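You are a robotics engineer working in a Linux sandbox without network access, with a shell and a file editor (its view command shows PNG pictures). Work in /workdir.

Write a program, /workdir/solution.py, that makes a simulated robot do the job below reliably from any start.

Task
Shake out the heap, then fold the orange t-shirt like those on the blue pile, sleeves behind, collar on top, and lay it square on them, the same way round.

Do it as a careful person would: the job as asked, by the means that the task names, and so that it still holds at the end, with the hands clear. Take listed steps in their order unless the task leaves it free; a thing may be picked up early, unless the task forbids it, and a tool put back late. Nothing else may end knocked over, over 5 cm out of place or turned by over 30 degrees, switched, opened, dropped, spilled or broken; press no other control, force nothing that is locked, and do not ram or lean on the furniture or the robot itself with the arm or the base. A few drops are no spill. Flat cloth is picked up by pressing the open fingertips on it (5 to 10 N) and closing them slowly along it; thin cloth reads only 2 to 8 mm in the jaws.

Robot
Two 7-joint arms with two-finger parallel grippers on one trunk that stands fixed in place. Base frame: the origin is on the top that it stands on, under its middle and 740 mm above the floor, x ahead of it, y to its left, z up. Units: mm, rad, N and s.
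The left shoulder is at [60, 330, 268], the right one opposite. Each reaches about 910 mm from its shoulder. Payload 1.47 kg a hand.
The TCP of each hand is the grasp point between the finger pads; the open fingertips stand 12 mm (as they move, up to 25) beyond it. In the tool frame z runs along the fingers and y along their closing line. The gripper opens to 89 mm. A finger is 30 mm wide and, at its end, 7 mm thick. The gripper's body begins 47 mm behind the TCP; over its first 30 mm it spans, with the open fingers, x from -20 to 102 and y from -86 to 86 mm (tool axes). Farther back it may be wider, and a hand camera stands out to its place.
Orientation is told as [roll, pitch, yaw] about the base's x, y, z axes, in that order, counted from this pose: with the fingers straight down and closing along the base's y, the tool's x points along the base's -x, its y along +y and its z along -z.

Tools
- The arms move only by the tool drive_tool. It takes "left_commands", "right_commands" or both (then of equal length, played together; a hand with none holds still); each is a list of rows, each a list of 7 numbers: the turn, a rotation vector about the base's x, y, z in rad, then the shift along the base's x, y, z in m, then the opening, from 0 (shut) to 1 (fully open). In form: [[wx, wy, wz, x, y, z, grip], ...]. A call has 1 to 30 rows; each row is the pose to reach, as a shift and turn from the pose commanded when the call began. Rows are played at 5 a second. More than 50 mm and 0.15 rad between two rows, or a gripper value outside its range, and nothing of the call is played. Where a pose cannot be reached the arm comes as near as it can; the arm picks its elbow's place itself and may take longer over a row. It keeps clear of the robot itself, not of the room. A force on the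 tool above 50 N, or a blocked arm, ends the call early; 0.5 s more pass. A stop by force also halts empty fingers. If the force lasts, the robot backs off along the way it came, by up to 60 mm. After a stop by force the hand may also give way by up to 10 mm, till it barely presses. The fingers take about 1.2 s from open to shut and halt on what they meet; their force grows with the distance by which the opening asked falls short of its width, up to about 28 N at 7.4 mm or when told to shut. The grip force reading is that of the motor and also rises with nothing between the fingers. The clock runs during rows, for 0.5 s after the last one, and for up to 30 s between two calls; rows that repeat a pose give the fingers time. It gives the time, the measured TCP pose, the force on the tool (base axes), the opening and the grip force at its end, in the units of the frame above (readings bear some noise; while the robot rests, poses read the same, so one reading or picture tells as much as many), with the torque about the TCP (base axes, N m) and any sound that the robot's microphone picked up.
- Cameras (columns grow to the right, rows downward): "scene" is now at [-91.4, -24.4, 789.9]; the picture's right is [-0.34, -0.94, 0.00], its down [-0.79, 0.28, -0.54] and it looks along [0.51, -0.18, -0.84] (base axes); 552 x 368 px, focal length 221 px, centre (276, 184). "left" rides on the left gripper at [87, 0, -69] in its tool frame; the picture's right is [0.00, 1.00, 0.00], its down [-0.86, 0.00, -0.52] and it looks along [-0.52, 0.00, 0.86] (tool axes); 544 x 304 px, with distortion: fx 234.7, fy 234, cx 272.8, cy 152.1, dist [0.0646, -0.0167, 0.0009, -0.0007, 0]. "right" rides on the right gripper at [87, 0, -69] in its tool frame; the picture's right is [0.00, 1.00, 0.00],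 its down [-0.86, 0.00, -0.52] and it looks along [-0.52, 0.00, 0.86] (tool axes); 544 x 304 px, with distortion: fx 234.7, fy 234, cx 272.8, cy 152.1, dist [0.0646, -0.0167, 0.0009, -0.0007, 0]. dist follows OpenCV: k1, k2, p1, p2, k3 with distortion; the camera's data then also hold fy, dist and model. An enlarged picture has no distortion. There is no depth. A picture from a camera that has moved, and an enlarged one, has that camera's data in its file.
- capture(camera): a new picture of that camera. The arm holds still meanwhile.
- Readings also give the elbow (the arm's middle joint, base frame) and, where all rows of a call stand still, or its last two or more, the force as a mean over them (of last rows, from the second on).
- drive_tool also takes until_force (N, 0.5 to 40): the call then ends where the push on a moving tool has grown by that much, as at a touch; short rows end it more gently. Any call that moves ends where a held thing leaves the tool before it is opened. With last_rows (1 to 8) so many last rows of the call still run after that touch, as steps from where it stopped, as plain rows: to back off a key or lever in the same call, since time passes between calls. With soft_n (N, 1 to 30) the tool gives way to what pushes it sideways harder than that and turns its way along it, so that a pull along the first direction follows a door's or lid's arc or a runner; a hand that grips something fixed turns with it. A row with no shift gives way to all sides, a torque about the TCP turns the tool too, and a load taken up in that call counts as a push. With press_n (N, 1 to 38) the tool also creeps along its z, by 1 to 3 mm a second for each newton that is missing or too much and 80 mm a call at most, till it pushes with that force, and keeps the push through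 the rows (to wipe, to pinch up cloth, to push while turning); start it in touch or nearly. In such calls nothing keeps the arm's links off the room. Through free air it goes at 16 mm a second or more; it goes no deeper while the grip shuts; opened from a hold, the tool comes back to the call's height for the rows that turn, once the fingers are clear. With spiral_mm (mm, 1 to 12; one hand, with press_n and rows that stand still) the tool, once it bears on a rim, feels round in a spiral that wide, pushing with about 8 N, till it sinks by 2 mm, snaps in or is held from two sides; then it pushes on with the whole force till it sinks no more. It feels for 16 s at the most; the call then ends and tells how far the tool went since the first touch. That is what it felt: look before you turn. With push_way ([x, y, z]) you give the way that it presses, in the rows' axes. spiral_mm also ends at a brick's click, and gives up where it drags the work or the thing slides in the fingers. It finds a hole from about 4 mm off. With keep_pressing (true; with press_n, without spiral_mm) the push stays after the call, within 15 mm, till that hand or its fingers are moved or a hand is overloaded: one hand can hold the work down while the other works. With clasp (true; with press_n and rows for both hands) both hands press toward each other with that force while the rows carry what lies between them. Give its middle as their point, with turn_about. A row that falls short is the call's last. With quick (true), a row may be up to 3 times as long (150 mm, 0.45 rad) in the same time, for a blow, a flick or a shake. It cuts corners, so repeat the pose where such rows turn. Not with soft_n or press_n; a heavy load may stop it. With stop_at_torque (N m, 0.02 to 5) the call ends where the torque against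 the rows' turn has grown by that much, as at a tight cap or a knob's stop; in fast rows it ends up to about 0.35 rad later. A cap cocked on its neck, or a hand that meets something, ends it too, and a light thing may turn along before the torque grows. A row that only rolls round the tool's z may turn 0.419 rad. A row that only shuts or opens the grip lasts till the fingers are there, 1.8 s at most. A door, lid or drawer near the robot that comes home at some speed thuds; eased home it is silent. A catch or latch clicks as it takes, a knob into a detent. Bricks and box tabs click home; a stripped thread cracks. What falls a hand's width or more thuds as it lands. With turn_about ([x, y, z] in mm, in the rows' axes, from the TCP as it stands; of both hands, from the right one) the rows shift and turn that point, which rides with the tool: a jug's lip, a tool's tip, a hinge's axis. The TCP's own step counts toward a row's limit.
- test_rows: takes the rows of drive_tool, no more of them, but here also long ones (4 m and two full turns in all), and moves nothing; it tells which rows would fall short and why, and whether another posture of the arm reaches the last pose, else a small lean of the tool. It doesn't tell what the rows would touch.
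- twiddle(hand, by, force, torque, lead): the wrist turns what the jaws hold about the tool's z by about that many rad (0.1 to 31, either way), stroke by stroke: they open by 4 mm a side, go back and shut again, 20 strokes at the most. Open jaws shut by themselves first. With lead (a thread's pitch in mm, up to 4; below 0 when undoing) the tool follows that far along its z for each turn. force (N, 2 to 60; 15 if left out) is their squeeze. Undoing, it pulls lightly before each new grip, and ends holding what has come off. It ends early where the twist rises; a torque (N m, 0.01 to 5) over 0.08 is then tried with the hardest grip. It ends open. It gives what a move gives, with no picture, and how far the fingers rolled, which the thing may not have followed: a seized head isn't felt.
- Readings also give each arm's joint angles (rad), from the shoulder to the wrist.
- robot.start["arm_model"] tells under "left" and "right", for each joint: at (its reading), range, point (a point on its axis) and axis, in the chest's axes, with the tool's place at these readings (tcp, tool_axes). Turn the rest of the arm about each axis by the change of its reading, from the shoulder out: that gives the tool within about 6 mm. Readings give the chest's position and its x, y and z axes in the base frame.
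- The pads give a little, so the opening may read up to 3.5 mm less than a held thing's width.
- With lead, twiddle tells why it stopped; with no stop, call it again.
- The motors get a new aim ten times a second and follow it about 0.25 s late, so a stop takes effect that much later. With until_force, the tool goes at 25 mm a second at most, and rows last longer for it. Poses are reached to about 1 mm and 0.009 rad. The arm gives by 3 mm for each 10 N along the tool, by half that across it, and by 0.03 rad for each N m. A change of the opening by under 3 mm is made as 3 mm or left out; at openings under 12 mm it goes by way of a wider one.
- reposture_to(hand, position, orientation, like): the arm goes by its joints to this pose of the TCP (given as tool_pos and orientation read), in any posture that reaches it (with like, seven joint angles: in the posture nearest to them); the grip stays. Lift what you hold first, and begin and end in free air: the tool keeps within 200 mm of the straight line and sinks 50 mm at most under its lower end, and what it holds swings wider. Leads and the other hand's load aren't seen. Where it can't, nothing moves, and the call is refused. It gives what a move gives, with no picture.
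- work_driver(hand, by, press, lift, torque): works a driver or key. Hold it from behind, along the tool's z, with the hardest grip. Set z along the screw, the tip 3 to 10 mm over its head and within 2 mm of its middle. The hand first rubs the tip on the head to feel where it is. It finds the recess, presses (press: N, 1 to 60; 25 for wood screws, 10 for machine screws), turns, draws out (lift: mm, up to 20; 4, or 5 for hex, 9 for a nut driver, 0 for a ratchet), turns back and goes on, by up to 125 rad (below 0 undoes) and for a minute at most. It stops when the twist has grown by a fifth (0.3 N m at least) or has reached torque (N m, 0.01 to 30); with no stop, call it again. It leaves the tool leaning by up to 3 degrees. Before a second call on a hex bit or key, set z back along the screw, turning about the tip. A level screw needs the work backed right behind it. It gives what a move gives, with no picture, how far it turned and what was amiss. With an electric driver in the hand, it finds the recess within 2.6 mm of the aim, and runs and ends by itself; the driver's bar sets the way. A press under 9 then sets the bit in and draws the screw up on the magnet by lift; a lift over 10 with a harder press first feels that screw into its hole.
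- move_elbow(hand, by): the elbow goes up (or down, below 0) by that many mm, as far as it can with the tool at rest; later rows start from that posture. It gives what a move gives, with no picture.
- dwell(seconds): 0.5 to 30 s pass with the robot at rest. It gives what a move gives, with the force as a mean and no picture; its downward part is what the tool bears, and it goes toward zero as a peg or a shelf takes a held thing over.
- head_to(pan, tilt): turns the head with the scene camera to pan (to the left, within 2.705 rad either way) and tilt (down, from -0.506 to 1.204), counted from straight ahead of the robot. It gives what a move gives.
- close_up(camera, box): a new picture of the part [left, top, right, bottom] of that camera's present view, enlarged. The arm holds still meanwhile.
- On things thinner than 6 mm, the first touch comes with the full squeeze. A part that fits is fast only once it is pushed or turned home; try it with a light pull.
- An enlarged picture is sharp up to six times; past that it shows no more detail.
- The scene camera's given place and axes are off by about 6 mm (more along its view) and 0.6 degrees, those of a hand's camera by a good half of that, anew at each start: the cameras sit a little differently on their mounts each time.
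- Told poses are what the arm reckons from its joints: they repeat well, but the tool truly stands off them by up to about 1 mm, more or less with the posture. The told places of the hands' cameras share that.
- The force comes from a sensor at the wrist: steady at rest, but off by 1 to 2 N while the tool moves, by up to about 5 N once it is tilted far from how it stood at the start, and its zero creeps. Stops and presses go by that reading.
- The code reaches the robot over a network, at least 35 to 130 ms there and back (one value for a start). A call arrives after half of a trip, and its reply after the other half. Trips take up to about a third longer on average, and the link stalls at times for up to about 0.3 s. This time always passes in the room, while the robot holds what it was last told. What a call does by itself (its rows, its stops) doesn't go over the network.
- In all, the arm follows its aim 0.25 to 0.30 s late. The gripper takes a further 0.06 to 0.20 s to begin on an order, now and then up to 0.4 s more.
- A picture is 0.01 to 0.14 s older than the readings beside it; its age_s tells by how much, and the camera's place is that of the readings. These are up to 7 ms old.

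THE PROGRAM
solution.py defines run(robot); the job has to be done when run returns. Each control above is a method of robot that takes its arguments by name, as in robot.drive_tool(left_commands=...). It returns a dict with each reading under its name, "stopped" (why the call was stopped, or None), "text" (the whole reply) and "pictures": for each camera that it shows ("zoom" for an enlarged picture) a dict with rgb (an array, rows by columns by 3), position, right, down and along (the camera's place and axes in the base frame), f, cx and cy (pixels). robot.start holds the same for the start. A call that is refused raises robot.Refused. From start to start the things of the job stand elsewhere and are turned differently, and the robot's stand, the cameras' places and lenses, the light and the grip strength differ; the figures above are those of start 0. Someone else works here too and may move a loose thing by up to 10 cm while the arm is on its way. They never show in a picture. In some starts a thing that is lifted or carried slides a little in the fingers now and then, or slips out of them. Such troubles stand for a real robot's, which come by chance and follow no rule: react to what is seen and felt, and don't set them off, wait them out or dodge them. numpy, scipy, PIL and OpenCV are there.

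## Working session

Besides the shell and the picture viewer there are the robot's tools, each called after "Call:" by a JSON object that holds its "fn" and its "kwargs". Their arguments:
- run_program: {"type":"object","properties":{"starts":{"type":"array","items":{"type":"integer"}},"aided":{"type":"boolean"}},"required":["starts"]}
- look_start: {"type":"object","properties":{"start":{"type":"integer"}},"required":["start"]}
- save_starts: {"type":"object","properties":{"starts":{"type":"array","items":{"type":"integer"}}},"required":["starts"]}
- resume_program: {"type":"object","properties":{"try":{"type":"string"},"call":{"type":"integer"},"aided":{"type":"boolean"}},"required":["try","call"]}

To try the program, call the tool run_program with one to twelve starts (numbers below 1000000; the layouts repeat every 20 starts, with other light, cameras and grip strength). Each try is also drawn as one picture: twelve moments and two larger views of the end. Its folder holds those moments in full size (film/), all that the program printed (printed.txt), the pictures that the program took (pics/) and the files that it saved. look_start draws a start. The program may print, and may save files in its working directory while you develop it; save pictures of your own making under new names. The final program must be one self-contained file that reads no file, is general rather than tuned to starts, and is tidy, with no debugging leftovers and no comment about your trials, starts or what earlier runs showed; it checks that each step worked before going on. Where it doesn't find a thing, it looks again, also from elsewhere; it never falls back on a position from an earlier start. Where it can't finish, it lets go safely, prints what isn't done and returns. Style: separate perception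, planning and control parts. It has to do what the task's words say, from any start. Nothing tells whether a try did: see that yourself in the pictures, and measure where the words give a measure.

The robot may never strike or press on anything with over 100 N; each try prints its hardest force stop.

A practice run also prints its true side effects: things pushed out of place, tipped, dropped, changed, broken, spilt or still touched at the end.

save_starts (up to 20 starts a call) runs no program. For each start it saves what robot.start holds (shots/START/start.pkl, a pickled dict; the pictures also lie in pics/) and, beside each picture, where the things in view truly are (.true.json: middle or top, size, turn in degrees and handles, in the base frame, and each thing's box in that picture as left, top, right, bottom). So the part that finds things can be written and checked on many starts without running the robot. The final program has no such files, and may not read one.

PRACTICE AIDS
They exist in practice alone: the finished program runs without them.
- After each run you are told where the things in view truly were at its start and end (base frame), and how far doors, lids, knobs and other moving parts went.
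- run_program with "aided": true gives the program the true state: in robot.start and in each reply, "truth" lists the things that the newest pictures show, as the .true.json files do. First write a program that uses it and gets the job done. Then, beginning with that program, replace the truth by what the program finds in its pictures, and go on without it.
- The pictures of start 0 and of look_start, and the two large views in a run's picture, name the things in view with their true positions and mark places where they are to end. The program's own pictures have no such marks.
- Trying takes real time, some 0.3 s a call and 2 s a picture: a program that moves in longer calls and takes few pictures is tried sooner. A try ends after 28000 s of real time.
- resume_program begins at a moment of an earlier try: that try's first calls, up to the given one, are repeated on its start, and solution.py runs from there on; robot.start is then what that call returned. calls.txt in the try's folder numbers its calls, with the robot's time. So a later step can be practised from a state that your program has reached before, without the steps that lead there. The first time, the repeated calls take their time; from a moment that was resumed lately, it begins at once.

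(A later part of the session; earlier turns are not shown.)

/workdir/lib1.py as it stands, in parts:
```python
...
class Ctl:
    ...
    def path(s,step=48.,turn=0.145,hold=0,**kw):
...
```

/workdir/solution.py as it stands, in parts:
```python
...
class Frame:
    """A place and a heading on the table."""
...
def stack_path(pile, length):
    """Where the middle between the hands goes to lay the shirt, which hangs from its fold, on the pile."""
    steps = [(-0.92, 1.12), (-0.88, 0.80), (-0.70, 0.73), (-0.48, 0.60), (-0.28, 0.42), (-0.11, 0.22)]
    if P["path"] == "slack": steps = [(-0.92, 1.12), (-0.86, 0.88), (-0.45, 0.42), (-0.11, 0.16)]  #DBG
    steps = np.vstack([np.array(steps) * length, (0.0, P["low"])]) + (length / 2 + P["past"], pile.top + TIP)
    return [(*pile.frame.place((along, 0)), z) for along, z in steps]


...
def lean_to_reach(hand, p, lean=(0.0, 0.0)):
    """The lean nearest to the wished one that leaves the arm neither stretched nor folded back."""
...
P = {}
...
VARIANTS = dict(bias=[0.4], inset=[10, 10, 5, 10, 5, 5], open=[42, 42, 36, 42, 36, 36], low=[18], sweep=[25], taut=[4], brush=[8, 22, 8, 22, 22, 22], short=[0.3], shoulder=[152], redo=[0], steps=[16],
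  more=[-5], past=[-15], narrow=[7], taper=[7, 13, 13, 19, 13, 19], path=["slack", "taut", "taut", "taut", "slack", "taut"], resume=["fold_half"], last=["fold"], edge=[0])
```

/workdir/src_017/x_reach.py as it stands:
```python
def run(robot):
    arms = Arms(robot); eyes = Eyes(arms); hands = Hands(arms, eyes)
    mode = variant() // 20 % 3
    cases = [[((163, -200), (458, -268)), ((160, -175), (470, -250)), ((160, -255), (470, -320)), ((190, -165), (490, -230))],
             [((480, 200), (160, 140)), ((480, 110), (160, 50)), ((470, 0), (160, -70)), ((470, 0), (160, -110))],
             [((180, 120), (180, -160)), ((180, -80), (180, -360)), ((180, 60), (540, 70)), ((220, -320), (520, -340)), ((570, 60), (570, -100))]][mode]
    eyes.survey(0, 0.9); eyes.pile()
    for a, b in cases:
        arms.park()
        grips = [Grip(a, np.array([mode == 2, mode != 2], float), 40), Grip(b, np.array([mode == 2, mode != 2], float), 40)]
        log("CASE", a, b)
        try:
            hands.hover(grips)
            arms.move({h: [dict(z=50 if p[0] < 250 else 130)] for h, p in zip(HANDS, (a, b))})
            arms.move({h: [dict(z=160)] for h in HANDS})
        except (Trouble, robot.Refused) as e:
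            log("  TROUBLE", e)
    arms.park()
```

View /workdir/s1.png

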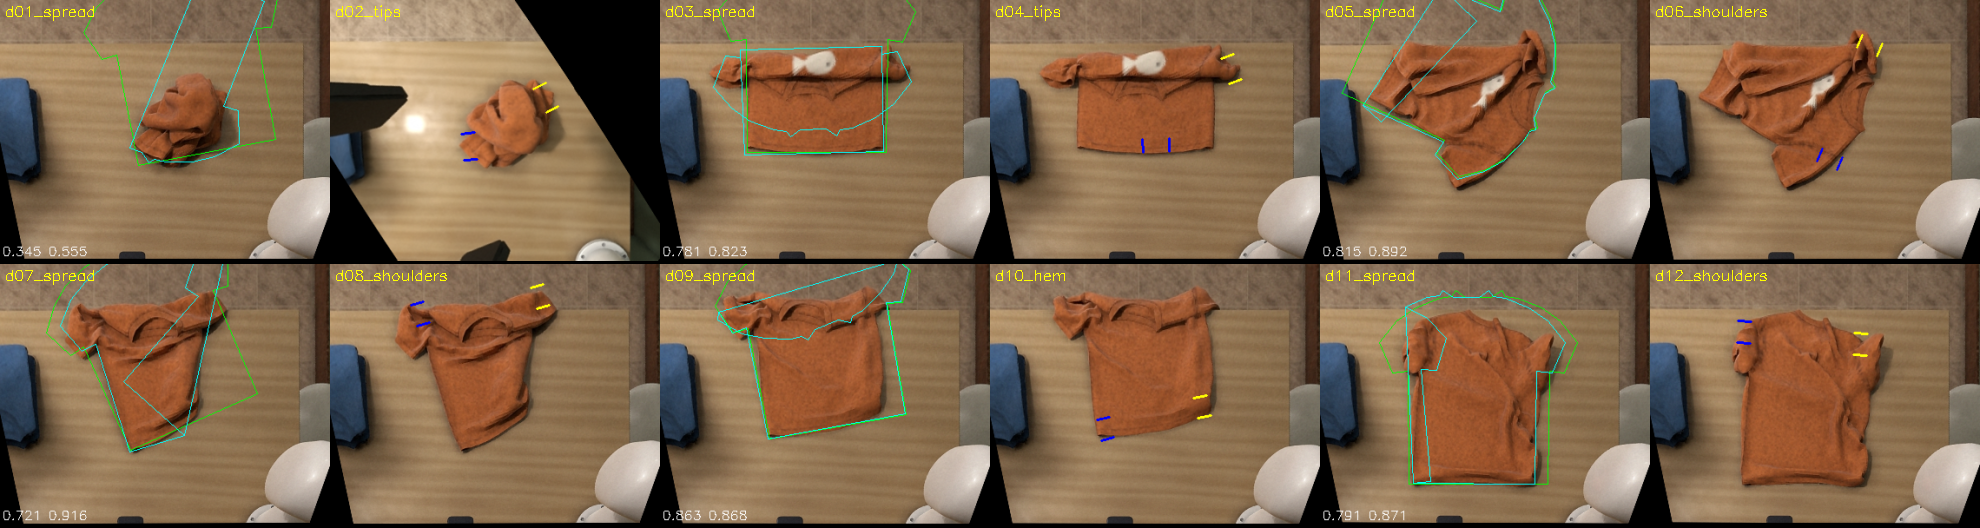

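```bash
cd /workdir && cat > leans.py <<'EOF'
import numpy as np, os
os.chdir("/tmp"); import sys; sys.path.insert(0,"/workdir")
import solution as S
piles={0:(375,380,124),1:(354,228,77),2:(367,308,93),3:(419,251,96),4:(394,373,120),5:(361,370,75),6:(446,333,90),7:(417,223,79),8:(355,379,88),9:(394,207,90),10:(403,256,96),11:(374,275,101),12:(401,180,61),13:(346,220,112),14:(416,265,92),15:(374,304,72),16:(405,191,90),17:(388,360,117),18:(395,329,60),19:(370,333,98)}
S.P.update({k:v[1%len(v)] for k,v in S.VARIANTS.items()})
class Pl: pass
for k,(x,y,a) in piles.items():
    p=Pl(); p.frame=S.Frame((x,y),np.radians(a-90)); p.top=42
    out=[]
    for m in S.stack_path(p,222)[:4]:
        for h,s in (("left",1),("right",-1)):
            q=np.array([*(np.array(m[:2])+s*81*p.frame.left),m[2]])
            l=S.lean_to_reach(h,q); out.append("%5.2f,%5.2f"%(l@p.frame.along,l@p.frame.left))
    print("%2d"%k," | ".join(out[0::2]),"  R "," | ".join(out[1::2]))
EOF
python3 leans.py; grep -A12 "SHOW 18" runs/021_start273/log.txt | tail -3 | cut -c1-200; sed -n '250,275p' runs/021_start273/log.txt | cut -c1-220
```

```text
 0 -0.51, 0.15 | -0.46, 0.13 | -0.31, 0.07 | -0.11, 0.02   R   0.05, 0.03 |  0.00, 0.00 |  0.07, 0.04 |  0.19, 0.10
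 1 -0.45,-0.11 | -0.40,-0.09 | -0.25,-0.05 | -0.03,-0.00   R   0.00, 0.00 |  0.00, 0.00 |  0.00, 0.00 |  0.00, 0.00
 2 -0.47,-0.10 | -0.42,-0.09 | -0.27,-0.05 | -0.05,-0.01   R   0.00, 0.00 |  0.00, 0.00 |  0.00, 0.00 |  0.00, 0.00
 3 -0.31, 0.04 | -0.27, 0.04 | -0.10, 0.01 |  0.00,-0.00   R   0.00, 0.00 |  0.00, 0.00 |  0.00, 0.00 |  0.00, 0.00
 4 -0.44, 0.11 | -0.40, 0.09 | -0.25, 0.05 | -0.02, 0.00   R   0.06, 0.04 |  0.00, 0.00 |  0.07, 0.04 |  0.18, 0.10
 5 -0.16,-0.18 | -0.14,-0.15 | -0.06,-0.05 |  0.00, 0.00   R   0.00, 0.17 |  0.00, 0.06 |  0.00, 0.05 |  0.01, 0.04
 6 -0.12,-0.04 | -0.08,-0.02 |  0.00, 0.00 |  0.00, 0.00   R   0.03, 0.06 |  0.00, 0.00 |  0.01, 0.02 |  0.04, 0.07
 7 -0.22,-0.04 | -0.18,-0.03 | -0.01,-0.00 |  0.00, 0.00   R   0.00, 0.00 |  0.00, 0.00 |  0.00, 0.00 |  0.00, 0.00
 8 -0.29,-0.22 | -0.26,-0.19 | -0.15,-0.09 |  0.00, 0.00   R   0.03, 0.12 |  0.01, 0.02 |  0.01, 0.04 |  0.03, 0.06
 9 -0.36, 0.07 | -0.31, 0.06 | -0.16, 0.02 |  0.00,-0.00   R   0.00, 0.00 |  0.00, 0.00 |  0.00, 0.00 |  0.00, 0.00
10 -0.38, 0.05 | -0.33, 0.04 | -0.17, 0.02 |  0.00,-0.00   R   0.00, 0.00 |  0.00, 0.00 |  0.00, 0.00 |  0.00, 0.00
11 -0.50, 0.09 | -0.46, 0.08 | -0.31, 0.04 | -0.08, 0.01   R   0.00, 0.00 |  0.00, 0.00 |  0.00, 0.00 |  0.00, 0.00
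12 -0.13,-0.06 | -0.09,-0.04 |  0.00, 0.00 |  0.00, 0.00   R  -0.00, 0.00 | -0.00, 0.00 | -0.00, 0.00 |  0.00, 0.00
13 -0.40, 0.44 | -0.38, 0.39 | -0.34, 0.26 | -0.21, 0.13   R   0.00, 0.00 |  0.00, 0.00 |  0.00, 0.00 |  0.00, 0.00
14 -0.30,-0.00 | -0.26,-0.00 | -0.09,-0.00 |  0.00, 0.00   R   0.00, 0.00 |  0.00, 0.00 |  0.00, 0.00 |  0.00, 0.00
15 -0.22,-0.17 | -0.20,-0.15 | -0.09,-0.06 |  0.00, 0.00   R  -0.00, 0.00 |  0.00, 0.00 |  0.00, 0.00 |  0.00, 0.00
16 -0.30, 0.07 | -0.26, 0.06 | -0.10, 0.02 |  0.00,-0.00   R   0.00, 0.00 |  0.00, 0.00 |  0.00, 0.00 |  0.00, 0.00
17 -0.46, 0.10 | -0.42, 0.08 | -0.27, 0.04 | -0.05, 0.01   R   0.02, 0.01 |  0.00, 0.00 |  0.02, 0.01 |  0.12, 0.08
18 -0.04,-0.05 | -0.01,-0.02 |  0.00, 0.00 |  0.00, 0.00   R  -0.04, 0.17 | -0.01, 0.06 | -0.00, 0.01 | -0.00, 0.00
19 -0.46,-0.09 | -0.42,-0.08 | -0.26,-0.04 | -0.04,-0.01   R   0.00, 0.00 |  0.00, 0.00 |  0.00, 0.00 |  0.00, 0.00
  edges (580.0, -422.0) [ 3.217e+00  1.550e+00 -9.762e+00  7.000e-03 -2.000e-03 -2.000e-03]
[171] drive_tool t=288.9 real=9  |l 396 5 36 F 0.0 -0.3 1.0 w42.0 q 0.6 0.3 0.1 2.3 0.2 0.5 1.9 |r 361 -154 36 F -0.9 0.5 0.8 w41.7 q -0.3 -0.0 0.9 2.7 0.3 0.3 2.0
[172] drive_tool t=293.0 real=64  |l 396 2 32 F 0.1 -1.9 7.0 w6.3 q 0.6 0.3 0.1 2.3 0.2 0.5 1.9 |r 363 -152 33 F -3.2 0.9 8.8 w6.0 q -0.3 0.0 0.9 2.7 0.3 0.3 2.0
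[171] drive_tool t=288.9 real=9  |l 396 5 36 F 0.0 -0.3 1.0 w42.0 q 0.6 0.3 0.1 2.3 0.2 0.5 1.9 |r 361 -154 36 F -0.9 0.5 0.8 w41.7 q -0.3 -0.0 0.9 2.7 0.3 0.3 2.0
[172] drive_tool t=293.0 real=64  |l 396 2 32 F 0.1 -1.9 7.0 w6.3 q 0.6 0.3 0.1 2.3 0.2 0.5 1.9 |r 363 -152 33 F -3.2 0.9 8.8 w6.0 q -0.3 0.0 0.9 2.7 0.3 0.3 2.0
[173] drive_tool t=295.8 real=41  |l 494 -17 315 F 0.1 -0.7 -0.3 w6.0 q 0.6 0.2 0.0 1.5 0.1 1.3 2.0 |r 461 -174 316 F -0.9 0.6 -0.4 w5.1 q -0.4 -0.3 0.6 2.0 0.3 1.3 1.9
[174] close_up t=None real=2 
  TRUTH packet [[481, -142, 104], [497, -38, 108], [464, -133, 175], [490, -68, 155]] neck [467.0, -78.0, 90.0] open 0.08 top 312.0 {}
  PILE [346.0, 220.0, 31.0] 112.0
[175] capture t=None real=2 
  beside 0.0
[176] capture t=None real=2 
[177] drive_tool t=300.4 real=44  |l 232 247 311 F 0.7 -0.7 -0.4 w6.0 q 0.4 -0.5 -0.0 2.3 0.1 1.9 2.4 |r 278 101 316 F -1.4 1.4 -0.2 w4.8 q -0.2 -0.2 1.2 1.9 0.3 1.2 2.0
[178] drive_tool t=302.7 real=25  |l 314 291 198 F 0.4 -0.6 -0.4 w6.0 q 0.3 -0.5 -0.2 2.6 -0.0 1.3 2.1 |r 368 139 200 F -1.3 0.8 -0.2 w4.8 q 0.0 0.5 1.1 1.8 -0.4 1.0 2.4
[179] close_up t=None real=1 
  TRUTH mid [[289, 136, 44], [236, 286, 20], [276, 191, 51], [304, 217, 47]] neck [226.0, 188.0, 20.0] open 0.19 top 193.0 {}
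  PILE [346.0, 220.0, 31.0] 112.0
[180] drive_tool t=305.0 real=28  |l 407 333 84 F 0.1 -1.0 1.1 w6.0 q 0.3 -0.1 -0.4 2.6 0.1 0.7 1.8 |r 466 181 86 F -2.2 0.6 1.0 w4.8 q 0.3 0.9 0.8 1.5 -0.7 1.0 2.4
[181] close_up t=None real=2 
  TRUTH down [[318, 139, 56], [248, 292, 41], [314, 205, 55], [318, 223, 54]] neck [263.0, 195.0, 43.0] open 0.28 top 80.0 {}
  PILE [346.0, 220.0, 31.0] 112.0
[182] drive_tool t=307.6 real=21  |l 444 349 194 F 0.3 -0.2 0.2 w35.7 q 0.3 -0.2 -0.4 2.4 0.0 1.0 1.9 |r 503 196 195 F -1.0 0.1 0.2 w36.0 q 0.4 0.9 0.8 1.1 -0.6 1.3 2.3
[183] reposture_to t=309.2 real=2  |l 380 480 300 F 0.2 -0.4 -0.3 w35.7 q -0.4 -0.4 -0.0 2.2 0.0 1.3 1.5 |r 503 196 194 F -1.2 0.0 0.0 w36.0 q 0.4 0.9 0.8 1.1 -0.6 1.3 2.3
[184] reposture_to t=311.9 real=3  |l 380 480 300 F 0.3 -0.1 -0.1 w35.7 q -0.4 -0.4 -0.0 2.2 0.0 1.3 1.5 |r 380 -480 300 F -0.8 0.5 -0.2 w36.0 q -0.4 -0.4 -0.0 2.2 -0.0 1.3 0.7
[185] drive_tool t=312.8 real=2  |l 380 480 300 F 0.3 -0.1 -0.1 w35.7 q -0.4 -0.4 -0.0 2.2 0.0 1.3 1.5 |r 380 -480 301 F -0.8 0.5 -0.2 w36.0 q -0.4 -0.4 -0.0 2.2 -0.0 1.3 0.7
[186] close_up t=None real=1 
  TRUTH end [[317, 139, 55], [248, 292, 41], [313, 204, 55], [318, 223, 53]] neck [262.0, 195.0, 43.0] open 0.3 top 79.0 {}
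  PILE [346.0, 220.0, 31.0] 112.0
[187] reposture_to t=314.9 real=3  |l 330 166 324 F -0.3 0.2 -0.2 w35.7 q 0.7 -0.5 0.1 2.2 -0.3 1.5 2.0 |r 380 -480 301 F -0.7 0.5 -0.2 w36.0 q -0.4 -0.4 -0.0 2.2 -0.0 1.3 0.7
```

```bash
cd /workdir && grep -h -E "FAULTS|INPILE" runs/021*/log.txt runs/019_start{132,173,218}/log.txt | cut -c1-200; cat ed.py; cat src/x_reach.py; cat mock.py | head -80; cat build.py b.sh
```

```text
  INPILE own [[-68, -62, 46], [-34, 48, 53], [1, 17, 57], [0, 57, 53]] box [[121, 76], [-111, 59], [-89, -83], [122, -74]] neck [-96, 5, 43] top 81.0 pile seen [2, 0, 0]
  FAULTS beyond [[14.0, -7.0], [-9.0, -0.0]] size [ 5. -7.] fill 0.87 turn 0.01
  INPILE own [[-57, -64, 55], [-63, 103, 41], [-36, -2, 55], [-24, 13, 53]] box [[122, -79], [125, 85], [-75, 107], [-82, -91]] neck [-87, 8, 43] top 79.0 pile seen [3, -2, 0]
  FAULTS beyond [[10.0, 22.0], [-14.0, 6.0]] size [-4. 28.] fill 0.83 turn -0.0
  INPILE own [[-66, -59, 49], [-61, 43, 50], [-22, -24, 53], [-33, 46, 53]] box [[114, 93], [-93, 100], [-92, -97], [112, -87]] neck [-104, 2, 43] top 75.0 pile seen [1, 0, 0]
  FAULTS beyond [[5.0, 8.0], [0.0, 8.0]] size [ 5. 16.] fill 0.86 turn -0.02
  INPILE own [[-73, -34, 54], [-56, 34, 57], [-18, -60, 59], [-36, 49, 52]] box [[119, -77], [119, 80], [-93, 85], [-80, -94]] neck [-92, 6, 43] top 76.0 pile seen [2, -1, 0]
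  FAULTS beyond [[7.0, -3.0], [-9.0, -1.0]] size [-2. -4.] fill 0.88 turn 0.0
  INPILE own [[-58, -102, 12], [-60, 65, 51], [-27, 19, 52], [-82, -40, 43]] box [[109, 84], [-95, 101], [-91, -110], [97, -86]] neck [-103, 24, 43] top 84.0 pile seen [1, -2, 0]
  FAULTS beyond [[-2.0, 7.0], [-2.0, 22.0]] size [-4. 29.] fill 0.87 turn -0.04
  INPILE own [[-75, -87, 47], [-73, 62, 47], [-38, -23, 60], [-43, 21, 47]] box [[93, 87], [-116, 95], [-123, -88], [98, -82]] neck [-123, 1, 23] top 75.0 pile seen [0, 0, 0]
  FAULTS beyond [[-10.0, 6.0], [8.0, 13.0]] size [-2. 19.] fill 0.88 turn 0.05
  INPILE own [[-67, -82, 49], [-76, 97, 37], [-68, 9, 52], [-46, 31, 51]] box [[93, -94], [95, 89], [-103, 119], [-110, -97]] neck [-119, 3, 30] top 77.0 pile seen [1, -2, 1]
  FAULTS beyond [[-14.0, 25.0], [5.0, 9.0]] size [-8. 34.] fill 0.87 turn 0.02
  INPILE own [[-72, -72, 51], [-77, 53, 48], [-74, -35, 54], [-37, 24, 57]] box [[92, 87], [-115, 93], [-115, -94], [93, -83]] neck [-121, -3, 27] top 79.0 pile seen [1, -1, 0]
  FAULTS beyond [[-14.0, 3.0], [7.0, 4.0]] size [-7.  7.] fill 0.91 turn 0.03
def edit(path, *pairs):
    p='/workdir/src/'+path; s=open(p).read()
    for a,b in pairs:
        assert s.count(a)==1,(path,a,s.count(a))
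        s=s.replace(a,b)
    open(p,'w').write(s)
def between(path,a,b=None):
    s=open('/workdir/src/'+path).read(); i=s.index(a); j=s.index(b,i) if b else len(s); return s[i:j]
P = {}
def run(robot):
    arms = Arms(robot); eyes = Eyes(arms); hands = Hands(arms, eyes)
    mode = variant() // 20 % 6
    x = (172, 200, 228)[mode % 3]
    for y in (0, -45, -90):
        arms.park()
        grips = [Grip((x, y + s * 78), np.array([1.0, 0]), 42) for s in (1, -1)]
        log("CASE", x, y)
        try:
            yaws = yaws_for(grips, Frame((530, y), 0))
            goals = {hand: dict(p=(*(grip.place + (0, sign * 15)), 130), yaw=yaw, lean=(0, -sign * 0.1 * (mode // 3)), w=grip.opening)
                     for hand, grip, yaw, sign in zip(HANDS, grips, yaws, (1, -1))}
            arms.travel(goals, hold=2)
            arms.move({h: [dict(p=(*g.place, 70)), dict(z=40)] for h, g in zip(HANDS, grips)}, hold=2)
            arms.move({h: [dict(p=arms.at(h) + (o, 0, u)) for o, u in arc(170, 0.1)[:2]] for h in HANDS})
        except (Trouble, robot.Refused) as e:
            log("  TROUBLE", e)
        arms.move({h: [dict(z=230)] for h in HANDS})
    arms.park()
"""Dry run with a scripted series of drawn shirts: checks row limits, reach and python errors."""
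import sys,os,pickle,numpy as np,importlib.util,shutil,glob
from scipy.spatial.transform import Rotation as Rot
sys.path.insert(0,'/workdir')
import tv
class Refused(Exception): pass
class Mock:
    Refused=Refused
    def __init__(s):
        s.start=pickle.load(open('/workdir/shots/0/start.pkl','rb')); s.t=0
        s.s={k:v for k,v in s.start.items() if k!='pictures'}
    def out(s,**k): s.s['time']=round(s.t,1); return dict(s.s,pictures={},stopped=None,**k)
    def drive_tool(s,quick=False,**k):
        for h in('left','right'):
            rows=k.get(h+'_commands')
            if not rows: continue
            assert 1<=len(rows)<=30
            r=np.array([[0]*7]+rows); mm=3 if quick else 1
            assert np.all(np.linalg.norm(np.diff(r[:,3:6],axis=0),axis=1)<=0.05*mm+1e-9),'shift'
            assert np.all(np.linalg.norm(np.diff(r[:,:3],axis=0),axis=1)<=0.15*mm+1e-9),('turn',np.linalg.norm(np.diff(r[:,:3],axis=0),axis=1))
            s.s[h+'_tool_pos']=list(np.array(s.s[h+'_tool_pos'])+r[-1,3:6]*1000)
            R=Rot.from_rotvec(r[-1,:3])*Rot.from_euler('xyz',s.s[h+'_orientation'])
            s.s[h+'_orientation']=list(R.as_euler('xyz'))
            s.s[h+'_width']=max(4,round(r[-1,6]*88.8,1)); n=len(rows)
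            yaw=s.s[h+'_orientation'][2]; roll=m.wrap(yaw-m.middle_yaw(h,s.s[h+'_tool_pos']))
            f=R.apply([0,0,-1.]); s.s[h+'_joint angles']=[0,0,0,0,0,np.arccos(min(1,-f[2])),roll*(1 if h=='left' else -1)]
        s.t+=0.6+0.2*n; return s.out()
    def reposture_to(s,hand,position,orientation,like):
        s.s[hand+'_tool_pos']=position; s.s[hand+'_orientation']=orientation; s.s[hand+'_joint angles']=like; s.t+=2.3; return s.out()
    def capture(s,camera): return dict(stopped=None,pictures={camera:tv.load(D+'003_scene.png')})
    def close_up(s,camera,box): return dict(stopped=None,pictures={'zoom':tv.load(D+'004_zoom.png')})
    def __getattr__(s,n): return lambda **k:s.out()
D='/workdir/runs/007_start108/pics/'
if __name__=='__main__':
    d='/workdir/tmp/mock_start'+sys.argv[1]; shutil.rmtree(d,ignore_errors=True); os.makedirs(d); os.chdir(d)
    sp=importlib.util.spec_from_file_location('sol','/workdir/solution.py'); m=importlib.util.module_from_spec(sp); sp.loader.exec_module(m)
    px,py,pa=[float(v) for v in sys.argv[2:5]] if len(sys.argv)>2 else (375,380,124)
    def pile(self):
        o=m.Frame((px,py),np.radians(pa-90)).place([(-110,60),(-95,92),(110,92),(110,-92),(-95,-92),(-110,-60)]); return m.Pile(o,42.)
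    m.Eyes.pile=pile
    m.Eyes.check=lambda self,c,g,w:[x.place for x in g]
    m.Eyes.heap=lambda self,p,z:(self.from_above('right',p,430),self.last)[1]
    m.Eyes.pile_moved=lambda self:False
    m.Eyes.faults=lambda self,p:[self.from_above('left',p.frame.origin,420,turned=t) for t in (0,1)] and []
    class V: pass
    def drawn(self,polys,fish=None):
        v=V(); v.z=5; v.seen=np.ones(m.GRID.shape[:2],bool); v.orange=np.any([m.painted(p) for p in polys if len(p)>2],0); v.white=~v.seen
        if fish is not None: v.white=np.linalg.norm(m.GRID-fish,axis=2)<30
        v.rgb=np.dstack([v.orange*200]*3).astype(np.uint8); c=m.Cloth(v,self.edges); c.by_head=True; return c
    faceup=len(sys.argv)>5
    def script(self):
        y=min(-20,m.free_lane(pile(0),m.SHIRT,172,38).origin[1]); g=m.free_lane(pile(0),m.clipped(m.SHIRT,np.array([0,1.]),92),150,18,(0,-0.08,-0.16)); y2=g.origin[1]; print('lanes',y,y2,g.angle)
        yield m.Cloth(m.Map(tv.load(D+'004_zoom.png'),5),self.edges)
        yield drawn(self,m.Shape(520,y,0,0,50).parts())
        if faceup:
            yield drawn(self,m.Shape(385,y,0).parts(),(440,y))
            yield drawn(self,m.Shape(370,np.clip(y,-190,-120)-25,-np.pi/2).parts(),(370,y))
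        yield drawn(self,m.Shape(395,y,0).parts())
        yield drawn(self,m.Shape(440,y,0).parts())
        yield drawn(self,m.Shape(385,y,0).parts())
        if y<y2-35: yield drawn(self,m.Shape(375,y,0,np.pi/2,92).parts()); y=y2
        yield drawn(self,m.Shape(375,y,0,np.pi/2,92).parts())
        strip=m.clipped(m.clipped(m.SHIRT,np.array([0,1.]),92),np.array([0,-1.]),92)
        yield drawn(self,[strip+(170,y)])
        yield drawn(self,[m.clipped(strip,np.array([-1.,0]),-210)+(130,y)])
    def cloth(self):
        self.arms.park()
        if not hasattr(self,'gen'): self.gen=script(self)
        c=self.last=next(self.gen); return c
    m.Eyes.cloth=cloth
    m.profile=lambda j:0
    R=Mock(); m.run(R); print('mock ok',R.t)
import sys
parts=sys.argv[1:]
open('/workdir/solution.py','w').write("\n".join(open(f'/workdir/src/{p}.py').read() for p in parts))
cd /workdir && python3 build.py head dbg see plan arms skills job dbg2 var && python3 -m pyflakes solution.py 2>/dev/null; true
```

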